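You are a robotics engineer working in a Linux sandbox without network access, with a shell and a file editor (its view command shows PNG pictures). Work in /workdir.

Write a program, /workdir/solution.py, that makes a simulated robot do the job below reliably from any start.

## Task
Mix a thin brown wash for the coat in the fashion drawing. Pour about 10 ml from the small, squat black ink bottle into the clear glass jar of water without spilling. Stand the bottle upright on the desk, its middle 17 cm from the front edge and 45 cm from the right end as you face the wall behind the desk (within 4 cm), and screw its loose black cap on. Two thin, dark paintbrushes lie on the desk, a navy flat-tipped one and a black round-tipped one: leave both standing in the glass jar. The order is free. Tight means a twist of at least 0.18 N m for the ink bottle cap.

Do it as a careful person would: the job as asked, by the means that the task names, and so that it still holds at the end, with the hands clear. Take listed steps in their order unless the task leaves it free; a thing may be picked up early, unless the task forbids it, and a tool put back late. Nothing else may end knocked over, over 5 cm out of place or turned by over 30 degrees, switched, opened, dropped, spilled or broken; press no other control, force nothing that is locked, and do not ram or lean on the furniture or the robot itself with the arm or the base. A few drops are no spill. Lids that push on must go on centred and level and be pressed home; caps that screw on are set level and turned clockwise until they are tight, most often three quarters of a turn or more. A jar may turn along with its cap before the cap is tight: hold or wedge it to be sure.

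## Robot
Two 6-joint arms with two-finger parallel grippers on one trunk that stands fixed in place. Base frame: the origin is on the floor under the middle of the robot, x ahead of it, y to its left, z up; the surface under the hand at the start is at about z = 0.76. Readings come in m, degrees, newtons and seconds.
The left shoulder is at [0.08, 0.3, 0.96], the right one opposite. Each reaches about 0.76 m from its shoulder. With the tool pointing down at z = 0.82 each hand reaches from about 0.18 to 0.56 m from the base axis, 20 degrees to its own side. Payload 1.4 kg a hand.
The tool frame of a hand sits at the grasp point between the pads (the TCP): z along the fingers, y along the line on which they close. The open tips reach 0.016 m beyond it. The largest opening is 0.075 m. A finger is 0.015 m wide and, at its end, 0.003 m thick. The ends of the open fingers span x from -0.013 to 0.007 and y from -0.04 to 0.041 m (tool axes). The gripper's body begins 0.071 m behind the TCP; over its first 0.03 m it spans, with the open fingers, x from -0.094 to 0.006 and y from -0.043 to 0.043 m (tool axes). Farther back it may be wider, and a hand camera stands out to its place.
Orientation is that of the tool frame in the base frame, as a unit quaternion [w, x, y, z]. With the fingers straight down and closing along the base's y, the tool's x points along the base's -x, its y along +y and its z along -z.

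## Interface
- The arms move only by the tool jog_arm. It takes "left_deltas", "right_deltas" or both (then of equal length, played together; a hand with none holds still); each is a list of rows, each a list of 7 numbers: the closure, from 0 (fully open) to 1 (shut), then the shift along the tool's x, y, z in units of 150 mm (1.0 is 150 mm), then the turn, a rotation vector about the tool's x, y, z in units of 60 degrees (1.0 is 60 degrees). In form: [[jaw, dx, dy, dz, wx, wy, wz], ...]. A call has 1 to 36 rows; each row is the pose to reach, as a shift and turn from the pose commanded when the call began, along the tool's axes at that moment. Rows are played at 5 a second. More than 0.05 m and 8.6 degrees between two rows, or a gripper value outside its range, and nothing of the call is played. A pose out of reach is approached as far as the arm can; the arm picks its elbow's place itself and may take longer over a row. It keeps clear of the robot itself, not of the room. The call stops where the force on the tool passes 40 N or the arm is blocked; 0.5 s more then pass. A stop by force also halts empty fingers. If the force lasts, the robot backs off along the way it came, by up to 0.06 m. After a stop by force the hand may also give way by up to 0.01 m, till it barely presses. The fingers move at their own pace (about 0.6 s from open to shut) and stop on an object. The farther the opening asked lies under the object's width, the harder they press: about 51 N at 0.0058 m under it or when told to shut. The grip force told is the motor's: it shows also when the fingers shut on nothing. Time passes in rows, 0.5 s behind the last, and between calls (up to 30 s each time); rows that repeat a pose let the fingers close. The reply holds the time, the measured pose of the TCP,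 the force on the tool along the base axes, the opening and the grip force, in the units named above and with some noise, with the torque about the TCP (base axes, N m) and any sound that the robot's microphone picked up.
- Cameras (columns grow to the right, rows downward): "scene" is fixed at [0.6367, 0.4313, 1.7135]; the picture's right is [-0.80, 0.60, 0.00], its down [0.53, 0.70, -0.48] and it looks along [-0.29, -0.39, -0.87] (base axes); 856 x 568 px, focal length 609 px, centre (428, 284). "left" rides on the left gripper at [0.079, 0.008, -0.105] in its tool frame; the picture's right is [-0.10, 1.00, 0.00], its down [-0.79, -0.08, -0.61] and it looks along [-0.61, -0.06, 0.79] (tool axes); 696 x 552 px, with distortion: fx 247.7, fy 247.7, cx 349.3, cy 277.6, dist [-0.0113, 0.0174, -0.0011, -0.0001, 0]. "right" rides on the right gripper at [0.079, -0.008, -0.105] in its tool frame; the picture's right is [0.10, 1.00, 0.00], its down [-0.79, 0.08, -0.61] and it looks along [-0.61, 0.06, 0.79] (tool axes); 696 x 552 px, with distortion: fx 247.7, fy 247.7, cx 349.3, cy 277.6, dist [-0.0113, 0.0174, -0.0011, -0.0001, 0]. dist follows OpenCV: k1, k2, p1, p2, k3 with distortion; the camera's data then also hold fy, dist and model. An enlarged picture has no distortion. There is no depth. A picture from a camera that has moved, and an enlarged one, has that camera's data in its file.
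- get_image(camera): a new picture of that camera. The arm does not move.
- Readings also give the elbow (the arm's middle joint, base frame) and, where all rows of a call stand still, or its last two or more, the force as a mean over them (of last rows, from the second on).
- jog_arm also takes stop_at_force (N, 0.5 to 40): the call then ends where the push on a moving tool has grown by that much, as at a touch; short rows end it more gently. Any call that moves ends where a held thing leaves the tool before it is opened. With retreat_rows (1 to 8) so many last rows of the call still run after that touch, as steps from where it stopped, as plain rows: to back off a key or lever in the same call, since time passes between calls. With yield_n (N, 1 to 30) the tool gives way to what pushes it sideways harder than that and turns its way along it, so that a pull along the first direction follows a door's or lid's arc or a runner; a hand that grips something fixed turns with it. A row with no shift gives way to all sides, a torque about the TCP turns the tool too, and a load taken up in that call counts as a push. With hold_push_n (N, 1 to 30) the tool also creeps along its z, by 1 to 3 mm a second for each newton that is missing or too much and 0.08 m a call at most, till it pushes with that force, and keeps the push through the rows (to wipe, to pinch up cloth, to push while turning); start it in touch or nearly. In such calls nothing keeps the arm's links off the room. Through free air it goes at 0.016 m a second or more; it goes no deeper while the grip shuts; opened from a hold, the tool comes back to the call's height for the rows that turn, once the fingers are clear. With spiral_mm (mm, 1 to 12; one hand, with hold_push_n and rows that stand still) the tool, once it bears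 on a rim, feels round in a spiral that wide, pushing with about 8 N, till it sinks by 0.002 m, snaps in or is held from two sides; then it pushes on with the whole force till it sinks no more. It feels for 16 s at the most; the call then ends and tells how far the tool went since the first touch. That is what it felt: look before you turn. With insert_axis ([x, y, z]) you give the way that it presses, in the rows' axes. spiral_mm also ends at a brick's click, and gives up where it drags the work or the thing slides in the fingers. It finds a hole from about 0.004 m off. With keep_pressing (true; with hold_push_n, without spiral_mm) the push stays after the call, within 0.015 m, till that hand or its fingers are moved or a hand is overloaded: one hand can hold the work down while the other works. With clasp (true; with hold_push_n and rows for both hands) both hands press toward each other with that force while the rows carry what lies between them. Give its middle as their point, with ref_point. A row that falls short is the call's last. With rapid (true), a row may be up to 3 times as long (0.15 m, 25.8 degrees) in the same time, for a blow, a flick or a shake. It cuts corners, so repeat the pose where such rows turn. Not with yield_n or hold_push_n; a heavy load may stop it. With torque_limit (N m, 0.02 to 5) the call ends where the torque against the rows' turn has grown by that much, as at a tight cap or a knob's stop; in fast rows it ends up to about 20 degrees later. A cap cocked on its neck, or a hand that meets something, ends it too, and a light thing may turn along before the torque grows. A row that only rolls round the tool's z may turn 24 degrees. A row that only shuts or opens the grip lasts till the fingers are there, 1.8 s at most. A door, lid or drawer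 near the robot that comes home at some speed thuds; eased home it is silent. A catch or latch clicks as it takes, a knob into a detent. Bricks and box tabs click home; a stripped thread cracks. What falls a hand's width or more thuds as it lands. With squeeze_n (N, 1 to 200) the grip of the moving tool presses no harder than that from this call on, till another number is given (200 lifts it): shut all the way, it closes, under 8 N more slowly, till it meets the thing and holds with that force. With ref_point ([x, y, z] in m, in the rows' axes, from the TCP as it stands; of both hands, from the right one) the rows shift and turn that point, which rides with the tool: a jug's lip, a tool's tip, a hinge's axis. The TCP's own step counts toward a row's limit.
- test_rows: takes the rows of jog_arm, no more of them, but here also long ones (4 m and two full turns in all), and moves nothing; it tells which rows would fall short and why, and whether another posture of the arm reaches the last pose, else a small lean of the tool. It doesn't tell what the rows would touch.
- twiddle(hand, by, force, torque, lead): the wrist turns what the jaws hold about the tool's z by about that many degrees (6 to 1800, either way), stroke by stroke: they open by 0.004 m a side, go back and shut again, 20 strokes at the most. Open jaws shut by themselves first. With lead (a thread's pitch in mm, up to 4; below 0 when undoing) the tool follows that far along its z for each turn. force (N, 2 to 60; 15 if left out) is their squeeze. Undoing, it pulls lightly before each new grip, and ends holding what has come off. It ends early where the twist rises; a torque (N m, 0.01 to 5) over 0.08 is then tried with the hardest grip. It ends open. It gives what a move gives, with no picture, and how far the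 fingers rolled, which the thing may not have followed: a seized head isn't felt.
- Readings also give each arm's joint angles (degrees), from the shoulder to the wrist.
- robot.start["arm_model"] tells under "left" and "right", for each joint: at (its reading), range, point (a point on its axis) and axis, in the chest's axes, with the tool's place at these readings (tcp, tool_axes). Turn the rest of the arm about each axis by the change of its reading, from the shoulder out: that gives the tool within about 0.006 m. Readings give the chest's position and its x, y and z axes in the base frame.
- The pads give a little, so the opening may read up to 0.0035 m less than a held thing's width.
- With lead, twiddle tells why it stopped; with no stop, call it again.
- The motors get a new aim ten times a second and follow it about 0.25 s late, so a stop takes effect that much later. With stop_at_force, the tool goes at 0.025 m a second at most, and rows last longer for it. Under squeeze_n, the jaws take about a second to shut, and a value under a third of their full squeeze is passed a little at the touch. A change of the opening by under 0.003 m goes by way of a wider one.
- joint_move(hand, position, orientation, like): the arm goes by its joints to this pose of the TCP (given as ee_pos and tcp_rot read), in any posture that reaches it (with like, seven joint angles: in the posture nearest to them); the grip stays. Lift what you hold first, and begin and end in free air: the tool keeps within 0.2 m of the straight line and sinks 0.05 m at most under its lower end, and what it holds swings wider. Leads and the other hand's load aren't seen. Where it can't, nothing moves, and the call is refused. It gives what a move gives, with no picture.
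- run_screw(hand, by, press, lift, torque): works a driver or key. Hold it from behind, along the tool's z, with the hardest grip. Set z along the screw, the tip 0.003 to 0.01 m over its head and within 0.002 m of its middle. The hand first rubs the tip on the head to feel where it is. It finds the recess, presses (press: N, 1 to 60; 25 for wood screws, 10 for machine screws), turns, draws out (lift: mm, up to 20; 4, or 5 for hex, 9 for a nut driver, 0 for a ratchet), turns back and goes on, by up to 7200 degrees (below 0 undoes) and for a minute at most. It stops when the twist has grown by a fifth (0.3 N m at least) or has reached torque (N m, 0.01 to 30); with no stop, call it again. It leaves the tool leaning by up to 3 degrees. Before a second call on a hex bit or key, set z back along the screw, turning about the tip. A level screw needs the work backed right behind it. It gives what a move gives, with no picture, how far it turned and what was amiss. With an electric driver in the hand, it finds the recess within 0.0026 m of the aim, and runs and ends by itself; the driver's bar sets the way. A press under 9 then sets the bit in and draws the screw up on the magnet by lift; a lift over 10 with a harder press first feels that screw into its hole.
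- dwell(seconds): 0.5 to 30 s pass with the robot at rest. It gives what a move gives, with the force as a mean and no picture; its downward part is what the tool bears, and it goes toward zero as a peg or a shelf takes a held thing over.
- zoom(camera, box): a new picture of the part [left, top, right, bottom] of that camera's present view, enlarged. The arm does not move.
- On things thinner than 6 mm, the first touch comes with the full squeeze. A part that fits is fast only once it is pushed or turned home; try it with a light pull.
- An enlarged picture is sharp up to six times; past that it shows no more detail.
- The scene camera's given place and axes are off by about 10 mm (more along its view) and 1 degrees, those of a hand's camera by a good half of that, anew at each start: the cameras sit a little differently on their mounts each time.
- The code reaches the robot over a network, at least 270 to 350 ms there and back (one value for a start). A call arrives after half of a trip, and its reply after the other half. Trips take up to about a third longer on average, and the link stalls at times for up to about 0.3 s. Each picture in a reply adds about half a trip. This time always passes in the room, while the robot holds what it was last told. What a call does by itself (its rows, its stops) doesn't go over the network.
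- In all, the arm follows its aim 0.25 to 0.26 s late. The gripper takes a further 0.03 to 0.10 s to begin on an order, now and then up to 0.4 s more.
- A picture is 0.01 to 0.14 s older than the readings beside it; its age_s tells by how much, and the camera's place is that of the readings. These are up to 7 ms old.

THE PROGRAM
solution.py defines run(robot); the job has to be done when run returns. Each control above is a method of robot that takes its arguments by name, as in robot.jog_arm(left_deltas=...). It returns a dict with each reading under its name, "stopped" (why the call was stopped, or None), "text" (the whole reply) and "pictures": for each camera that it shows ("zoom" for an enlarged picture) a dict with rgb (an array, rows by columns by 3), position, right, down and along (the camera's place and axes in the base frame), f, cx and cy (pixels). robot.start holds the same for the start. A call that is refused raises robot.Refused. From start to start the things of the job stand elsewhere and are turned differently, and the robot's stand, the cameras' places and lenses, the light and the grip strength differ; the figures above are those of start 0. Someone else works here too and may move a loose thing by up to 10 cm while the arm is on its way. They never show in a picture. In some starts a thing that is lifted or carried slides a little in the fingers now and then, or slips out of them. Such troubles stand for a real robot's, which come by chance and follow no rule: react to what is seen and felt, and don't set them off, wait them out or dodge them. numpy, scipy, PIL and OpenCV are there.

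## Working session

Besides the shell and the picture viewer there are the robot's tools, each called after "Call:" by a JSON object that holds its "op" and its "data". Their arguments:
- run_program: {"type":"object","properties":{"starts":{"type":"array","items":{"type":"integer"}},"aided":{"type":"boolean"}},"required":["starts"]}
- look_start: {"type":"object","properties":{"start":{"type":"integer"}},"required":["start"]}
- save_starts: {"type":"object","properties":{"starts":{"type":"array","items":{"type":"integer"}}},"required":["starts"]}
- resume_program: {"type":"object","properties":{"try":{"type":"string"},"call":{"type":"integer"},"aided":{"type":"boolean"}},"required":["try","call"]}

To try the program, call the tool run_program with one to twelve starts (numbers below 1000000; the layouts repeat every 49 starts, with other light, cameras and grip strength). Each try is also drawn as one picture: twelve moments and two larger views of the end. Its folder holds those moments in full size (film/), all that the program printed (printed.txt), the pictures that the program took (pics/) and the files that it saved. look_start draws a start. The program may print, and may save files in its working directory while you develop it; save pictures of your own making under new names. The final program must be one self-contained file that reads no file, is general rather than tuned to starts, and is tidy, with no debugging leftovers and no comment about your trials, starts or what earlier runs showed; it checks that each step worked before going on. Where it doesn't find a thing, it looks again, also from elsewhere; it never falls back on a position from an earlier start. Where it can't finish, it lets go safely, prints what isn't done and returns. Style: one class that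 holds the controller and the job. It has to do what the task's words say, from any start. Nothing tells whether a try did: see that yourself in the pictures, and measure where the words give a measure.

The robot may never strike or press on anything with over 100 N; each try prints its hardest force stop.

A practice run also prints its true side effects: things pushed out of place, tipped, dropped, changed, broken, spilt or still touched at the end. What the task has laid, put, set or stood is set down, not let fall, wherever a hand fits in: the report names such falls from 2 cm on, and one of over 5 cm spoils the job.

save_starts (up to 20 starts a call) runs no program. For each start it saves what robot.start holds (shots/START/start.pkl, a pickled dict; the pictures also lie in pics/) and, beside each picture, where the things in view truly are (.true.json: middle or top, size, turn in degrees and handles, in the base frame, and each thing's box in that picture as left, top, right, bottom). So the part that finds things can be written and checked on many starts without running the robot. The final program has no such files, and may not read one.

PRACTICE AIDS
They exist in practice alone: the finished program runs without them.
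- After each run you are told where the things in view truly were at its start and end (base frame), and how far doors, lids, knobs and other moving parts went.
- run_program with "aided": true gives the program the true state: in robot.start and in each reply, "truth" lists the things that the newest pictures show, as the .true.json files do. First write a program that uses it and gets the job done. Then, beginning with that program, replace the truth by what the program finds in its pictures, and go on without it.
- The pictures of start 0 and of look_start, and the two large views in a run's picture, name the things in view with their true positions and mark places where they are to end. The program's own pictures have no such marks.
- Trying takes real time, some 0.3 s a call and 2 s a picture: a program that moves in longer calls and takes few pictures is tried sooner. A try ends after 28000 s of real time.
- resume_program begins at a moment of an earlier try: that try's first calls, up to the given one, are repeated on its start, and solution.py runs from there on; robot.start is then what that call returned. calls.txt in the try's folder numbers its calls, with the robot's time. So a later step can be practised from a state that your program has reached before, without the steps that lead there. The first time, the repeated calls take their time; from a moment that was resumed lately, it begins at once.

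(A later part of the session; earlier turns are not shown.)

```bash
cd /workdir && head -250 src/80_job.py
```

```text
    # ------------------------------------------------------------ pouring

    def pouring(self, hand, held, heading, tilt):
        """Tool poses that tip the bottle's mouth down over the jar, away from a heading. While the bottle is
        nearly upright it stays beside the jar, on the shoulder's side."""
        jar, t = self.place('jar'), np.radians(tilt)[..., None]
        home = (shoulder(hand) - jar) * (1, 1, 0)
        beside = max(np.linalg.norm(home) - 0.44, 0.08) * np.maximum(1 - t / np.radians(50), 0) * unit(home)
        height = JAR_HEIGHT + 0.009 + BOTTLE_HEIGHT * np.maximum(np.cos(t), 0) + (BOTTLE_WIDTH / 2 + LIP[0]) * np.sin(t)
        R = rot(EZ, heading) @ rot(EY, -tilt)
        return pose(R, jar + beside + 0.008 * rot(EZ, heading)[..., 0] + height * EZ - R @ LIP) @ inv(held.T)

    def best_pour(self, hand, held):
        """The score of the best heading to pour from, and that heading."""
        heading, tilt = np.meshgrid(np.arange(-180, 180, 7.5), (0, 15, 30, 45, 60, 75, POUR_TILT + 3), indexing='ij')
        poses = self.pouring(hand, held, heading, tilt)
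        score = self.ease(hand, poses, BOTTLE_WIDTH, ('bottle', 'other'), 0.004, loaded=False)
        score -= np.nan_to_num(np.abs(np.diff(self.solve(hand, poses), axis=1)).max((1, 2))) / 40
        return score.max(), heading[np.argmax(score), 0]

    def pour_plan(self):
        """The hand that pours and its grasp, after bringing the bottle nearer if need be."""
        for _ in range(3):
            plans = []
            for hand, lean in product(SIDE, (-8, 0, 8)):
                poses = self.grasps('bottle', [lean])
                score, grasp = self.best_grasp(hand, 'bottle', poses)
                pour = self.best_pour(hand, self.grasped('bottle', self.where['bottle'], poses[0]))[0]
                plans.append((score + pour - abs(lean) / 30, pour, hand, grasp))
            score, _, hand, grasp = max(plans, key=lambda plan: plan[0])
            if score > -9:
                return hand, grasp
            _, pour, hand, _ = max(plans, key=lambda plan: plan[1])
            if pour < -9:
                break
            self.carry('bottle', *self.working_spots(hand, 'bottle'))
        raise RuntimeError('no hand can pour from the bottle into the jar')

    def tipped(self, hand):
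        return np.degrees(np.arccos(np.clip((self.tcp(hand) @ self.held[hand].T)[2, 2], -1, 1)))

    def tip(self, hand, heading, tilt, speed):
        """Tips the bottle on from where it is."""
        tilts = np.linspace(self.tipped(hand), tilt, 3 + int(abs(tilt - self.tipped(hand))))
        path = self.solve(hand, self.pouring(hand, self.held[hand], np.full(len(tilts), heading), tilts))
        if joint_room(path).min() < -2 or self.follow(hand, np.r_[[self.joints(hand)], path[1:]], speed):
            raise RuntimeError('the bottle cannot be tipped')

    def pour(self):
        """Tips the bottle over the jar to the angle at which 10 ml have run out, and stands it ready for its cap."""
        hand, grasp = self.pour_plan()
        spots = self.capping_spots()
        self.pick(hand, 'bottle', grasp)
        for _ in range(4):
            self.measure_held(hand)
            score, heading = self.best_pour(hand, self.held[hand])
            if score < -9:
                raise RuntimeError('the bottle cannot be brought over the jar')
            self.travel(hand, self.pouring(hand, self.held[hand], heading, np.zeros(())), level=True, speed=0.7)
            if self.confirm_jar(OTHER[hand]) < 0.004:
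                break
            spots = self.capping_spots()
        try:
            self.measure_held(hand)
            self.tip(hand, heading, 55, 0.6)
            if not self.measure_held(hand):
                raise RuntimeError('the bottle does not sit well in the hand')
            self.tip(hand, heading, 70, 0.3)
            self.settle(hand, self.pouring(hand, self.held[hand], heading, np.array(70.0)), 0.0015)
            self.tip(hand, heading, 82, 0.06)
            self.measure_held(hand)
            self.tip(hand, heading, POUR_TILT, 0.06)
            if self.tipped(hand) < POUR_TILT - 0.7:
                self.tip(hand, heading, 2 * POUR_TILT - self.tipped(hand), 0.06)
            self.call('dwell', seconds=5)
            self.check_hold(hand)
            self.done.add('ink poured')
        finally:
            if self.holding(hand):
                self.tip(hand, heading, 0, 0.6)
        self.put(hand, *spots)

    # ------------------------------------------------------------ fetching the cap

    def drag_cap(self, hand):
        """Draws a far cap nearer with the shut fingertips, the hand lying on its side; tells whether it could."""
        cap = on_desk(self.place('cap'))
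        toward = heading_of(cap - shoulder(hand))
        heading, lean, roll = grid(toward + np.arange(-45, 46, 7.5), np.arange(35, 71, 2.5), (-90, 90))
        R, way = leaning(heading, lean) @ rot(EZ, roll), rot(EZ, heading)[..., 0]
        poses = pose(R, cap + 0.004 * way + 0.0065 * EZ - TIP * R[..., 2])
        waits, ends = shifted(poses, 0.04 * EZ - 0.05 * way), shifted(poses, -DRAG * way)
        score = self.ease(hand, np.stack([waits, shifted(poses, 0.015 * EZ), poses, ends], 1), 0, ('desk', 'other', 'cap'))
        track = cap - way[:, None] * np.linspace(0.02, DRAG, 7)[:, None]
        score += np.minimum(self.gap(track, ['cap']) / 0.02, 1).mean(1) - lean / 40 - np.abs(heading - toward) / 60
        if score.max() < -9:
            return False
        k = np.argmax(score)
        self.park(OTHER[hand])
        self.confirm_jar(OTHER[hand])
        self.jaw[hand] = 0.04
        self.travel(hand, waits[k])
        self.look(hand)
        self.recheck(hand, 'cap')
        begin, self.jaw[hand] = shifted(poses[k], on_desk(self.place('cap')) - cap), 0
        self.shift(hand, shifted(begin, 0.015 * EZ), tolerance=0.0015, point=TIP * EZ)
        self.shift(hand, begin, 0.15, tolerance=0.001, point=TIP * EZ)
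        self.shift(hand, shifted(begin, -DRAG * way[k]), 0.15)
        self.shift(hand, shifted(self.tcp(hand), 0.012 * EZ + 0.004 * way[k]), 0.15)
        self.shift(hand, shifted(self.tcp(hand), 0.03 * EZ - 0.03 * way[k]))
        self.grip(hand, 0.04)
        self.note('cap', shifted(self.where['cap'], (0.007 - DRAG) * way[k]))
        self.recheck(hand, 'cap')
        return True

    def meeting(self, hand):
        """A tool pose at which a hand holds out the cap, and one in the cap's frame for the other to take it."""
        other, n = OTHER[hand], 40000
        R = leaning(self.random.uniform(-150, 150, n), self.random.uniform(0, 100, n))
        gives = pose(R @ rot(EZ, self.random.uniform(-180, 180, n)),
                     self.random.uniform((0.24, -0.16, DESK + 0.04), (0.55, 0.16, DESK + 0.19), (n, 3)))
        takes = pose(rot(EZ, self.random.choice((-90, 90), n)), (CAP_HEIGHT - TIP) * EZ)
        q, p = (self.solve(arm, np.stack([T, backed(T, 0.05)], 1))
                for arm, T in ((hand, gives), (other, gives @ self.held[hand].T @ takes)))
        rough = np.minimum(np.minimum(joint_room(q).min(1), joint_room(p).min(1)) / 15, 1)
        rough = np.where(rough > 0.2, rough + 3 * (DESK - gives[:, 2, 3]), -99)
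        best = np.argsort(-rough)[:300]
        room = np.minimum(self.room(hand, q[best].reshape(-1, 6), ignore=('other',)),
                          self.room(other, p[best].reshape(-1, 6), 0.045, ('other',))).reshape(len(best), -1).min(1)
        score = rough[best] + np.where(room > 0.01, np.minimum(room / 0.03, 1), -99)
        for k in best[np.argsort(-score)[:np.sum(score > -9)]]:
            if min(self.room(other, p[k], 0.045, loaded=False, other=mine).min() for mine in q[k]) > 0.002:
                return gives[k], takes[k]
        raise RuntimeError('the hands find no place to meet')

    def hand_over(self, hand):
        """Passes the cap to the other hand, which takes it from its closed top."""
        other, held = OTHER[hand], self.held[hand]
        self.measure_held(hand)
        give, take = self.meeting(hand)
        self.travel(hand, give)
        self.measure_held(hand)
        self.jaw[other] = CAP_WIDTH + 0.02
        self.travel(other, backed(self.tcp(hand) @ held.T @ take, 0.05))
        self.measure_held(hand)
        T = self.tcp(hand) @ held.T
        self.shift(other, backed(T @ take, 0.025), tolerance=0.0015)
        self.shift(other, T @ take, 0.25, tolerance=0.0008)
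        self.hold(other, 'cap', T, cap_at(on_desk((0, 0), CAP_HEIGHT)))
        self.let_go(hand)
        self.shift(hand, backed(self.tcp(hand), 0.05))
        self.check_hold(other)
        self.park(hand)

    def turn_cap_over(self, hand):
        """Gets a cap that lies open side up into a hand, by way of the other; tells whether they could reach it."""
        for _ in range(3):
            score, grasp = self.best_grasp(OTHER[hand], 'cap', self.grasps('cap', np.arange(0, 53, 2.5)))
            if score > 0:
                self.pick(OTHER[hand], 'cap', grasp)
                self.hand_over(OTHER[hand])
                return True
            if not self.drag_cap(OTHER[hand]):
                break
        return False

    def fetch_cap(self, hand):
        """Gets the cap into a hand, open side away from it."""
        self.place('cap')
        if self.where['cap'][2, 2] > 0:
            if self.turn_cap_over(hand):
                return
            if not self.turn_cap_over(OTHER[hand]):
                raise RuntimeError('the cap is out of reach')
            self.put(OTHER[hand], *self.working_spots(hand, 'cap'))
        for _ in range(3):
            score, grasp = self.best_grasp(hand, 'cap', self.grasps('cap', [0]))
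            if score > 0:
                return self.pick(hand, 'cap', grasp)
            self.carry('cap', *self.working_spots(hand, 'cap'))
        raise RuntimeError('the cap cannot be grasped')

    # ------------------------------------------------------------ screwing the cap on

    def capping_spots(self):
        """Spots near the goal where the cap can be screwed on, if possible also tightened, and how good they are."""
        for hand in sorted(SIDE, key=lambda hand: np.linalg.norm(shoulder(hand) - apply(self.desk, GOAL))):
            spots, bonus = self.working_spots(hand, 'bottle')
            if len(spots):
                return self.bracing_spots(spots, bonus)
        raise RuntimeError('there is no free place for the bottle')

    def capping_plan(self):
        """The hand that turns the cap, its heading at the start of a stroke, and the stroke's angle."""
        for _ in range(3):
            spot = on_desk(self.place('bottle'))
            plans = [(hand, *(values[0] for values in self.sweeps(hand, spot[None]))) for hand in SIDE]
            plans = [plan for plan in plans if plan[2] >= 90]
            if plans:
                return min(plans, key=lambda plan: np.linalg.norm(shoulder(plan[0]) - apply(self.desk, GOAL)))
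            self.carry('bottle', *self.capping_spots())
        raise RuntimeError('no hand can turn the cap')

    def over_neck(self, hand, heading, height):
        """The tool pose that holds the cap level over the bottle, with its top at a height."""
        return cap_at(on_desk(self.place('bottle'), height), heading) @ inv(self.held[hand].T)

    def lay_cap_on(self, hand, heading):
        """Lays the cap on the bottle's neck; tells whether it has gone over it."""
        self.travel(hand, self.over_neck(hand, heading, 0.12))
        if not self.measure_held(hand) or tilt_of(self.held[hand].T) > 15:
            raise RuntimeError('the cap does not sit well in the hand')
        self.look(hand)
        self.recheck(hand, 'bottle')
        self.shift(hand, self.over_neck(hand, heading, 0.085), 0.6)
        self.measure_held(hand)
        self.recheck(hand, 'bottle')
        rim = apply(self.held[hand].T, CAP_HEIGHT * EZ)
        self.shift(hand, self.over_neck(hand, heading, 0.065), tolerance=0.0006, point=rim)
        self.shift(hand, self.over_neck(hand, heading, 0.053), 0.15)
        self.bear_down(hand, 6)
        self.bear_down(hand, 10)
        if (self.tcp(hand) @ self.held[hand].T)[2, 3] > DESK + 0.0565:
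            self.bear_down(hand, 0)
            self.shift(hand, self.over_neck(hand, heading, 0.1), 0.3)
            return False
        return True

    def turn_cap(self, hand, heading, sweep):
        """Turns the cap clockwise, pressing on it so that the desk holds the bottle, and lets go of it."""
        held = self.held[hand]
        try:
            self.bear_down(hand, 14)
            poses = cap_at((self.tcp(hand) @ held.T)[:3, 3], heading - np.linspace(0, sweep, 60)) @ inv(held.T)
            if self.follow(hand, self.solve(hand, poses)):
                raise RuntimeError('the cap cannot be turned')
        finally:
            self.bear_down(hand, 0)
            self.note('bottle', pose(p=on_desk((self.tcp(hand) @ held.T)[:3, 3])))
            self.let_go(hand)
            self.slide(hand, hover(self.tcp(hand)))

    def start_cap(self):
        """Sets the cap on the bottle and gives it its first turn."""
        hand, heading, sweep = self.capping_plan()
        self.fetch_cap(hand)
        if not any(self.lay_cap_on(hand, heading) for _ in range(3)):
            raise RuntimeError('the cap does not go over the neck')
        self.done.add('cap on')
```

```bash
cd /workdir && tail -n +251 src/80_job.py; cat src/90_run.py dev/devbase.py dev/full.py dev/ld.py
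```

```text
        self.turn_cap(hand, heading, sweep)
        self.turned += sweep

    def run_cap_down(self):
        """Turns the cap to the end of its thread, where the bottle begins to turn along."""
        while self.turned < THREAD:
            hand, heading, sweep = self.capping_plan()
            sweep = min(sweep, THREAD + 15 - self.turned)
            self.park(OTHER[hand])
            grasp = cap_at(on_desk(self.place('bottle'), CAPPED_HEIGHT - BITE + TIP), heading)
            self.close_in(hand, 'bottle', grasp, CAP_WIDTH + CLEARANCE)
            self.hold(hand, 'cap', cap_at(self.place('bottle') + CAPPED_HEIGHT * EZ))
            self.turn_cap(hand, heading, sweep)
            self.turned += sweep
        self.recheck(hand, 'bottle')
        self.done.add('cap screwed down')

    # ------------------------------------------------------------ tightening the cap

    def best_brace(self, spot):
        """How well one hand can turn the cap of a bottle at a spot while the other, facing it, holds the body:
        the score, the turning hand, its tool pose at the start of a stroke, and the other's tool pose."""
        heading, lean, low = grid(np.arange(-180, 180, 7.5), (-30, -40), (50, 54))
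        R = leaning(heading + np.array([[STROKE], [-STROKE]]), lean)
        first, last = pose(R, spot + 0.0425 * EZ - TIP * R[..., 2])
        holds = pinches(spot + 0.01 * EZ - 0.004 * rot(EZ, heading)[..., 0], leaning(heading, low))
        turns, holds = np.stack([first, last, hover(first)], 1), np.stack([holds, aside(holds), hover(holds)], 1)
        plans = []
        for hand in SIDE:
            score = self.ease(OTHER[hand], holds, BOTTLE_WIDTH + 0.02, ('bottle', 'other', 'desk'))
            good = np.nonzero(score > 0)[0]
            if len(good):
                score[good] += self.ease(hand, turns[good], CAP_WIDTH + 0.014, ('bottle', 'other'), 0.005, loaded=False)
            plans += [(score[k] - 2, hand, k) for k in good if score[k] > 0]
        for score, hand, k in sorted(plans, reverse=True)[:12]:
            q, p = self.solve(hand, turns[k]), self.solve(OTHER[hand], holds[k])
            if all(self.room(hand, q[:n], CAP_WIDTH, ('bottle', 'fingers'), False, p[j]).min() > 0.002
                   for n, j in ((2, 0), (3, 1))):
                return score, hand, first[k], holds[k, 0]
        return -99, None, None, None

    def bracing_spots(self, spots, bonus):
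        """The best few of some spots, near the goal, at which the cap can be tightened; all if there is none."""
        far = np.linalg.norm(spots - apply(self.desk, GOAL), axis=1)
        bonus = bonus - 4 * far + 1.5 * (far < 0.021)
        good = list(islice((k for k in np.argsort(-bonus)[:150] if self.best_brace(spots[k])[0] > 0.8), 3))
        return (spots[good], bonus[good]) if good else (spots, bonus)

    def twist(self, hand):
        return self.now[hand + '_torque'][2]

    def ratchet(self, hand):
        """Turns the cap while the other hand holds the bottle, and back with the bottle let go, till two strokes
        in a row have ended at the twist of a tight cap."""
        other, begin, tight = OTHER[hand], self.tcp(hand), 0
        angles = np.linspace(0, 2 * STROKE, 29)
        path = self.solve(hand, pivot(rot(EZ, -angles), apply(begin, TIP * EZ)) @ begin)
        for _ in range(18):
            self.shut(other, 'bottle', BOTTLE_WIDTH)
            for k in range(0, 28, 4):
                if self.follow(hand, path[k:k + 5], 0.3) or self.twist(hand) > TIGHT:
                    break
            tight = tight + 1 if self.twist(hand) > TIGHT else 0
            self.send(hand, [self.joints(hand)] * 2)
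            self.grip(other, BOTTLE_WIDTH + 0.014)
            if tight == 2:
                return
            self.follow(hand, path[k + 4::-1], 0.6)
        raise RuntimeError('the cap does not get tight')

    def tighten_cap(self):
        for _ in range(3):
            score, hand, turn, hold = self.best_brace(on_desk(self.place('bottle')))
            if score > -9:
                break
            spots = self.free_spots('bottle')
            self.carry('bottle', *self.bracing_spots(spots, np.zeros(len(spots))))
        else:
            raise RuntimeError('the hands cannot both reach the bottle')
        other, turn = OTHER[hand], inv(self.where['bottle']) @ turn
        self.park(hand)
        self.confirm_jar(hand)
        hold = self.approach(other, 'bottle', hold, BOTTLE_WIDTH + 0.02)
        self.shift(other, aside(hold))
        self.close_in(hand, 'bottle', self.where['bottle'] @ turn, CAP_WIDTH + 0.014)
        try:
            self.shut(hand, 'cap', CAP_WIDTH)
            self.shift(other, hold, 0.25, tolerance=0.001, point=TIP * EZ)
            self.ratchet(hand)
            self.done.add('cap tight')
        finally:
            self.grip(other, BOTTLE_WIDTH + 0.02)
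            self.slide(other, aside(hold))
            self.grip(hand, CAP_WIDTH + 0.014)
            self.slide(hand, hover(self.tcp(hand)))
        self.recheck(hand, 'bottle')
        self.park(hand)
        self.park(other)

    def stand_bottle(self):
        offsets = np.stack(grid(*[np.linspace(-0.016, 0.016, 5)] * 2, [0]), -1)
        for _ in range(4):
            if np.linalg.norm((self.place('bottle') - apply(self.desk, GOAL))[:2]) < 0.027:
                return self.done.add('bottle in its place')
            self.carry('bottle', apply(self.desk, GOAL + offsets), -100 * np.linalg.norm(offsets, axis=1))
        raise RuntimeError('the bottle cannot be brought to its place')

    # ------------------------------------------------------------ the brushes

    def dips(self):
        """Poses of a brush that stands in the jar, leaning a little toward the rim, spun about itself in every way."""
        azimuth, tilt, spin = grid(np.arange(0, 360, 45), (7, 15, 23), HEADINGS)
        tips = self.place('jar') - 0.065 * np.tan(np.radians(tilt))[:, None] * rot(EZ, azimuth)[..., 0]
        return pose(rot(EZ, azimuth) @ rot(EY, tilt) @ rot(EZ, spin - azimuth), tips + (JAR_FLOOR + 0.002) * EZ)

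    def best_dip(self, hand, held):
        """The score of the best way to stand a brush in the jar, and the tool's poses: above, in and drawn back."""
        dips = self.dips()
        inside = dips @ inv(held.T)
        poses = np.stack([shifted(inside, 0.125 * dips[:, :3, 2]), inside, backed(inside, 0.03, 0.02)], 1)
        rough = np.minimum(joint_room(self.solve(hand, poses)).min(1) / 15, 1) - tilt_of(dips) / 60
        best = np.argsort(-rough + self.random.uniform(0, 0.3, len(rough)))[:60]
        score = self.ease(hand, poses[best], 0.02, ('other',), 0.005, loaded=False) - tilt_of(dips[best]) / 60
        return score.max(), poses[best[np.argmax(score)]]

    def brush_grips(self, name):
        """The grasps with which a brush can be stood in the jar, wherever it lies, as score, hand and tool pose."""
        grasps, grips = self.grasps(name, np.arange(-30, 51, 10)), []
        for hand, grasp in product(SIDE, grasps[(inv(self.where[name]) @ grasps)[:, 2, 3] > 0.11]):
            score = self.best_dip(hand, self.grasped(name, self.where[name], grasp))[0] - tilt_of(grasp) / 100
            if score > -9:
                grips.append((score, hand, grasp))
        return sorted(grips, key=lambda grip: -grip[0])

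    def brush_ease(self, hand, grasps):
        return self.ease(hand, np.stack([grasps, hover(grasps)], 1), 2 * BRUSH_RADIUS + CLEARANCE, ('desk', 'other'))

    def brush_plan(self, name):
        """The hand and the grasp that take a brush to the jar, after laying it down anew if need be."""
        for _ in range(3):
            grips = self.brush_grips(name)
            if not grips:
                break
            scores = [score + self.brush_ease(hand, grasp[None])[0] for score, hand, grasp in grips]
            if max(scores) > -9:
                return grips[np.argmax(scores)][1:]
            spots = self.free_spots(name)
            moves, bonus = placings(spots) @ pose(p=self.place(name) * (-1, -1, 0)), -9.0
            for score, hand, grasp in grips[:4]:
                ease = np.full(len(moves), -99.0)
                best = np.argsort(-joint_room(self.solve(hand, hover(moves @ grasp))))[:1000]
                ease[best] = self.brush_ease(hand, moves[best] @ grasp)
                bonus = np.maximum(bonus, score + 2 * ease)
            self.carry(name, spots, bonus.reshape(len(spots), -1))
        raise RuntimeError(f'no hand can take the {name} to the jar')

    def count_standing(self):
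        """How many brushes stand in the jar; they become obstacles."""
        jar = self.place('jar')
        hand = min(SIDE, key=lambda hand: np.linalg.norm(shoulder(hand) - jar))
        self.park(OTHER[hand])
        views = self.observe(hand, jar + 0.1 * EZ)
        self.park(hand)
        views.append(self.zoom('scene', self.scene, around(jar + 0.1 * EZ, 0.11), 140))
        found = find_standing([view for view in views if view is not None], jar)
        for k, T in enumerate(found):
            for along in (0.125, 0.14, 0.16) + (0.18, 0.2) * (len(found) > 1):
                point = apply(T, along * EZ)
                self.posts[f'handle {k} {along}'] = (point, 0.006, point[2])
        return len(found)

    def dip_brush(self, name):
        """Takes a brush off the desk, lowers it into the jar and lets go of it there."""
        hand, grasp = self.brush_plan(name)
        self.pick(hand, name, grasp)
        for _ in range(4):
            self.measure_held(hand)
            score, (above, inside, away) = self.best_dip(hand, self.held[hand])
            if score < -9:
                raise RuntimeError(f'the {name} cannot be brought into the jar')
            self.travel(hand, above, speed=0.8)
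            if self.confirm_jar(OTHER[hand]) < 0.004:
                break
        self.check_hold(hand)
        self.settle(hand, above, 0.002)
        if self.slide(hand, inside, 0.35, tolerance=0.002):
            self.shift(hand, above)
            raise RuntimeError(f'the {name} does not go into the jar')
        self.let_go(hand)
        self.shift(hand, away, 0.3)

    def stand_brush(self, name):
        others = sum(f'{other} in the jar' in self.done for other in BRUSHES)
        if name in self.where or self.count_standing() <= others:
            self.dip_brush(name)
            if self.count_standing() <= others:
                raise RuntimeError(f'the {name} is not to be seen in the jar')
        self.done.add(f'{name} in the jar')

    # ------------------------------------------------------------ the job

    def recover(self):
        """Sets down what the hands hold and draws them back; where the things are has to be seen anew."""
        for hand in sorted(SIDE, key=self.holding):
            self.anchor(hand)
            if self.holding(hand):
                spots = self.free_spots(self.held[hand].name)
                self.put(hand, spots, -5 * np.linalg.norm(spots - self.tcp(hand)[:3, 3], axis=1))
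            elif self.room(hand, self.joints(hand))[0] < 0.02:
                self.slide(hand, hover(self.tcp(hand)))
            self.park(hand)
        self.where.clear()
        self.troubled = False

    def attempt(self, step, *arguments):
        """Runs a step, after clearing up behind one that failed."""
        try:
            if self.troubled:
                self.recover()
            step(*arguments)
        except (RuntimeError, self.robot.Refused) as trouble:
            print(f'Trouble: {trouble}.')
            self.troubled = True

    def begin(self):
        self.take_stock(self.survey())
        self.done.add('desk surveyed')

    def work(self):
        steps = (('desk surveyed', None, self.begin),
                 ('ink poured', 'desk surveyed', self.pour),
                 ('cap on', 'desk surveyed', self.start_cap),
                 ('cap screwed down', 'cap on', self.run_cap_down),
                 ('cap tight', 'cap screwed down', self.tighten_cap),
                 ('bottle in its place', 'desk surveyed', self.stand_bottle),
                 *((f'{name} in the jar', 'desk surveyed', self.stand_brush, name) for name in BRUSHES))
        for goal, need, *step in steps:
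            for _ in range(6):
                if goal not in self.done and need in self.done | {None} and self.now['time_s'] < PATIENCE:
                    self.attempt(*step)
        for hand in SIDE:
            self.attempt(self.park, hand)
        missing = [step[0] for step in steps if step[0] not in self.done]
        print('Not done: ' + ', '.join(missing) + '.' if missing else 'The job is done.')


def run(robot):
    InkWash(robot).work()


# ================= dev harness
import pickle, time, traceback, os


def START0():
    return pickle.load(open('/workdir/shots/0/start.pkl', 'rb'))


class Slim(pickle.Pickler):
    def reducer_override(self, o):
        if isinstance(o, SimpleNamespace) and hasattr(o, 'rgb'):
            return SimpleNamespace, (), {k: v for k, v in vars(o).items() if not (isinstance(v, np.ndarray) and v.shape[:2] == o.rgb.shape[:2] and k not in ('rgb', 'clear'))}
        return NotImplemented


def views_in(o):
    if isinstance(o, SimpleNamespace) and hasattr(o, 'rgb'): yield o
    elif isinstance(o, dict):
        for v in o.values(): yield from views_in(v)
    elif isinstance(o, (list, tuple)):
        for v in o: yield from views_in(v)


def fatten(v):
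    if not hasattr(v, 'light'):
        for k, x in vars(make_view(dict(rgb=v.rgb, f=v.f, cx=0, cy=0), v.T)).items():
            if not hasattr(v, k): setattr(v, k, x)


class Dev(InkWash):
    count = 0
    log = None

    def call(self, name, **a):
        r = super().call(name, **a)
        self.count += 1
        if self.log is not None and 'left_ee_pos' in r:
            self.log.append(dict(n=self.count, name=name, args={k: v for k, v in a.items() if 'deltas' not in k},
                                 r={k: v for k, v in r.items() if k not in ('pictures',)},
                                 aim={h: np.array(self.aim[h]) for h in SIDE}))
        return r

    def dump(self, name, **extra):
        d = {k: v for k, v in vars(self).items() if k not in ('robot',)}
        d['count'] = self.count
        d['plan'] = None
        with open(name + '.pkl', 'wb') as f:
            Slim(f).dump((d, extra))
        print('DUMP', name, 'after call', self.count, 't', self.now['time_s'])

    @classmethod
    def restore(cls, robot, path):
        self = cls.__new__(cls)
        d, extra = pickle.load(open(path, 'rb'))
        d.pop('lead', None); d.pop('load', None); d.setdefault('command', dict(d['aim']))
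        InkWash.__init__(self, SimpleNamespace(start=START0())); d.pop('plan'); vars(self).update(d)
        for v in views_in((d, extra)): fatten(v)
        self.robot = robot
        return self, extra


def save(name, view):
    cv2.imwrite(name + '.png', np.ascontiguousarray(view.rgb[..., ::-1]))

def tru(reply, *names):
    return [t for t in reply.get('truth', []) if any(n in t['name'] for n in names)]

np.set_printoptions(precision=3, suppress=True, linewidth=200)


def setup(robot, path):
    job, ex = Dev.restore(robot, path); job.log = []
    views = ex['tiles'] + ex['views']
    job.desk = find_desk([ex['whole']] + views)[0]; job.floor = DESK + 0.008
    pl = search_plan(job.desk, 0.002)
    job.water = find_jar(views, pl); job.jar = on_desk(job.water); job.bottle = find_bottle(views, pl)
    job.cap = find_cap(views, search_plan(job.desk, 0.001))
    job.posts = dict(jar=(job.jar, 0.042, DESK + 0.11), bottle=(job.bottle, 0.024, DESK + 0.05))
    desk, known = from_above(views, job.plan, 0.004, ('desk',))
    lit = ((desk < 0.5) & known & (np.linalg.norm(job.plan.points - job.cap, axis=-1) > 0.0165)).astype(np.float32)
    job.litter = cv2.GaussianBlur(lit, (0, 0), 1.5)
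    return job


def marked(name, view, T, profile):
    im = np.ascontiguousarray(view.rgb[..., ::-1]).copy()
    for p in project(view, outline(view, T, profile)[0]): cv2.circle(im, tuple(int(x) for x in np.clip(p + .5, -99, 9999)), 1, (0, 255, 0), -1)
    cv2.imwrite(name + '.png', im)


def close(job, name, hand, T, spread, profile=CAP, more=()):
    v = job.zoom(hand, job.camera(hand), around(apply(T, profile[-1, 1] / 2 * EZ), profile[:, 0].max() + 0.015), 116)
    N, sup = fit_shape([v, *more], T, profile, spread, 0.005)
    marked(name, v, N, profile); D = inv(T) @ N
    print(name, 'sup %.2f' % sup, D[:3, 3] * 1000, turn_of(D[:3, :3]))
    return N


def state(job, h, tag='', names=('ink bottle',)):
    r = job.now; T = job.tcp(h)
    print(tag, 'p', np.round(T[:3, 3] * 1000, 1), 'yaw %.1f tilt %.1f' % (heading_of(T[:3, 0]), np.degrees(np.arccos(-T[2, 2]))), 'lead', np.round(job.lead(h), 2), 'F', r.get(h + '_mean force', r[h + '_force']), 'M', r[h + '_torque'], r['stopped'] or '',
          [(t['centre'], t['yaw'], t['tilt']) for t in tru(r, *names)], [l for l in r['text'].split('\n') if 'sound' in l or 'heard' in l])


def key_of(r): return np.r_[r['time_s'] / 1000, r['left_ee_pos'], r['right_ee_pos']]


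def resumed(cls, robot):
    import glob
    k = key_of(robot.start)
    best = min(glob.glob('/workdir/runs/*/*.key'), key=lambda f: (round(np.abs(np.loadtxt(f) - k).max(), 5), -os.path.getmtime(f)))
    print('resuming', best, np.abs(np.loadtxt(best) - k).max())
    job, ex = cls.restore(robot, best[:-4] + '.pkl'); job.log = None
    return job, ex


TRUE = {'bottle': 'ink bottle', 'cap': 'ink bottle cap', 'jar': 'jar of clean water', 'black brush': 'black round brush', 'navy brush': 'navy flat brush'}


class Talk(Dev):
    shots = 0
    def say(self, *a): print('[%d %.0fs]' % (self.count, self.now['time_s']), *a)
    def dump(self, name, **extra):
        fixes = self.fixes; vars(self).pop('last', None)
        self.fixes = [SimpleNamespace(hand=v.hand, q=v.q, slack=v.slack, T=v.T, match=v.match) for v in fixes]
        super().dump(name, **extra); np.savetxt(name + '.key', key_of(self.now)); self.fixes = fixes
    def call(self, name, **a):
        r = super().call(name, **a)
        for l in r.get('text', '').split('\n'):
            if 'sound' in l.lower() or 'heard' in l or 'microphone' in l: self.say('SOUND', l)
        if r.get('stopped'): self.say('STOPPED', r['stopped'])
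        if r.get('truth') and 'pictures' in r and r['pictures']: self.truth = {t['name']: t for t in r['truth']}
        return r
    def true(self, name):
        t = getattr(self, 'truth', {}).get(TRUE[name]); return t and (t['centre'], t.get('yaw'), t.get('tilt'))
    def zoom(self, *a):
        self.last = super().zoom(*a); return self.last
    def close_up(self, hand, name, T, *a, **k):
        global fit_shape
        real, got = fit_shape, []
        def spy(*a, **k): r = real(*a, **k); got.append((a[0], *r)); return r
        fit_shape = spy
        try: N = super().close_up(hand, name, T, *a, **k)
        finally: fit_shape = real
        for views, M, sup in got:
            D = inv(T) @ M
            for i, v in enumerate(views): marked('c%03d_%d_%s' % (self.count, i, name[:5]), v, M, self.shape(name))
            self.say('close', hand, name, 'held' if self.held[hand] and self.held[hand].name == name else '', 'sup %.2f' % sup, np.round(D[:3, 3] * 1000, 1), np.round(turn_of(D[:3, :3]), 1), 'at', np.round(M[:3, 3], 4), 'tilt %.1f' % tilt_of(M), self.true(name) or '')
        return N
    def confirm_jar(self, *a):
        d = super().confirm_jar(*a); self.say('jar moved %.1f' % (d * 1000), np.round(self.place('jar'), 4), self.true('jar') or ''); return d
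    def hold(self, hand, name, *a, **k):
        try: return super().hold(hand, name, *a, **k)
        finally: self.say('hold', hand, name, self.opening(hand), self.now[hand + '_finger_force'], 'lean %.0f' % tilt_of(self.tcp(hand)), 'F', self.now[hand + '_force'])
    def shut(self, hand, name, width):
        try: return super().shut(hand, name, width)
        finally: self.say('shut', hand, name, self.opening(hand), self.now[hand + '_finger_force'], 'M', self.now[hand + '_torque'])
    def twist(self, hand):
        m = super().twist(hand); o = OTHER[hand]
        if getattr(self, 'said', None) != self.count:
            self.say('twist %.2f other %.2f' % (m, self.now[o + '_torque'][2]), 'lead', np.round(self.lead(hand), 1), np.round(self.lead(o), 1), 'F', self.now[hand + '_force'], self.now[o + '_force'], 'M', self.now[hand + '_torque'], 'open', self.opening(hand), self.opening(o))
        self.said = self.count
        return m
    def bear_down(self, hand, force):
        super().bear_down(hand, force); h = self.held[hand]
        self.say('press', force, self.now[hand + '_force'], 'M', self.now[hand + '_torque'], 'z %.1f' % (((self.tcp(hand) @ h.T) if h else self.tcp(hand))[2, 3] * 1000 - 760))
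    def tip(self, hand, *a):
        super().tip(hand, *a); self.say('tip', a, '%.1f' % self.tipped(hand), 'lip', np.round((apply(self.tcp(hand) @ self.held[hand].T, LIP) - self.place('jar')) * 1000, 1))
    def take_stock(self, views):
        super().take_stock(views); self.say('stock', {k: np.round(T[:3, 3], 3).tolist() for k, T in self.where.items()}, 'level %.4f' % (self.level or 0), 'cap z', self.where['cap'][2, 2] if 'cap' in self.where else None)
    def count_standing(self, *a):
        n = super().count_standing(*a); self.say('standing', n); return n
    def attempt(self, step, *a):
        if self.now['time_s'] - self.t0 > LIMIT: raise SystemError('time')
        def logged(*a):
            try: step(*a)
            except Exception:
                traceback.print_exc(file=__import__('sys').stdout, limit=-4); raise
        super().attempt(logged, *a)
        if self.troubled:
            self.troubles += 1; self.dump('trouble%03d' % self.count)
            if self.troubles > TROUBLES: raise SystemError('troubles')
    def recover(self):
        try: super().recover()
        except Exception:
            traceback.print_exc(file=__import__('sys').stdout, limit=-4); raise


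def staged(name):
    def method(self, *a, **k):
        if name in STAGES: self.dump('%s%03d' % (name, self.count))
        self.say('>', name, *[x for x in a if isinstance(x, str)])
        return getattr(super(Talk, self), name)(*a, **k)
    setattr(Talk, name, method)
STAGES = ('pour', 'start_cap', 'run_cap_down', 'tighten_cap', 'stand_bottle', 'stand_brush')
for _n in STAGES + ('pick', 'put', 'drag_cap', 'hand_over', 'lay_cap_on', 'turn_cap', 'carry', 'let_go', 'look_around'): staged(_n)
LIMIT, TROUBLES = 1000, 4

def run(robot):
    job = resumed(Talk, robot)[0] if robot.start['time_s'] > 1 else Talk(robot)
    job.t0, job.troubles = robot.start['time_s'], 0
    try: job.work()
    except Exception: traceback.print_exc(file=__import__('sys').stdout, limit=-2)
    job.say('END', job.done, np.round(apply(inv(job.desk), job.where['bottle'][:3, 3]), 3) if 'bottle' in job.where else None)
import sys,pickle; sys.path.insert(0,'/workdir/dev')
import numpy as np, cv2
from util import start,deskT,truth,mont
from core import *
np.set_printoptions(precision=2,suppress=True,linewidth=200)
exec(open('/workdir/dev/devbase.py').read())
def load(path): return Dev.restore(None,path)
def qs(r,hand):
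    j,s=r[hand+'_joint angles'],SIDE[hand]
    return np.array([-s*j[0],j[1],j[3],j[4],-s*(j[5]-90),-s*j[6]])
SURVEYS={0:'007',9:'007',2:'012',15:'012',19:'012',24:'012',32:'012',35:'012',43:'012',47:'012'}
def survey(s): return load(f'/workdir/runs/{SURVEYS[s]}_start{s}/survey.pkl')
def crop(v,c,half,size=240,marks=None):
    uv=project(v,c); k=size/2/(v.f*half/max((c-v.T[:3,3])@v.T[:3,2],0.02))
    M=np.array([[k,0,size/2-k*uv[0]],[0,k,size/2-k*uv[1]]]); im=cv2.warpAffine(v.rgb[...,::-1].copy(),M,(size,size),flags=cv2.INTER_CUBIC)
    if marks is not None:
        for p in marks: cv2.circle(im,tuple(int(x) for x in np.clip((p-uv)*k+size/2,-99,9999)),1,(0,255,0),-1)
    return im
def seeing(views,c,n=5):
    return sorted([v for v in views if np.all((project(v,c)>20)&(project(v,c)<np.array(v.rgb.shape[1::-1])-20)) and sample(v.clear,project(v,c[None]))[0]>0.5],key=lambda v:np.linalg.norm(v.T[:3,3]-c)/v.f)[:n]
def gauge(s,ex):
    E,ok=find_desk([ex['whole']]+ex['tiles']+ex['views']); return shifted(E,E[:3,:3]@(0,0.0025,0))@inv(deskT(s))
_truth=truth
def truth(s):
    t=_truth(s); D=deskT(s); yaw=turn_of(D[:3,:3])[2]
    for n,c,a in (('ink bottle cap',(0.414,0.642,0.766),-90),('navy flat brush',(0.069,0.67,0.763),-90),('black round brush',(0.23,0.87,0.763),90),
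                  ('navy fine liner',(0.406,0.61,0.765),-48),('charcoal pencil',(0.428,0.568,0.764),-37)):
        t.setdefault(n,dict(centre=apply(D,np.array(c)),yaw=a+yaw))
    return t
def fatten(v):
    for k,x in vars(make_view(dict(rgb=v.rgb,f=v.f,cx=0,cy=0),v.T)).items():
        if k not in ('centre','dist','clear','hand','T'): setattr(v,k,x)
def gauge(s,ex):
    E,ok=find_desk([ex['whole']]+ex['tiles']+ex['views']); return E@inv(deskT(s))
```

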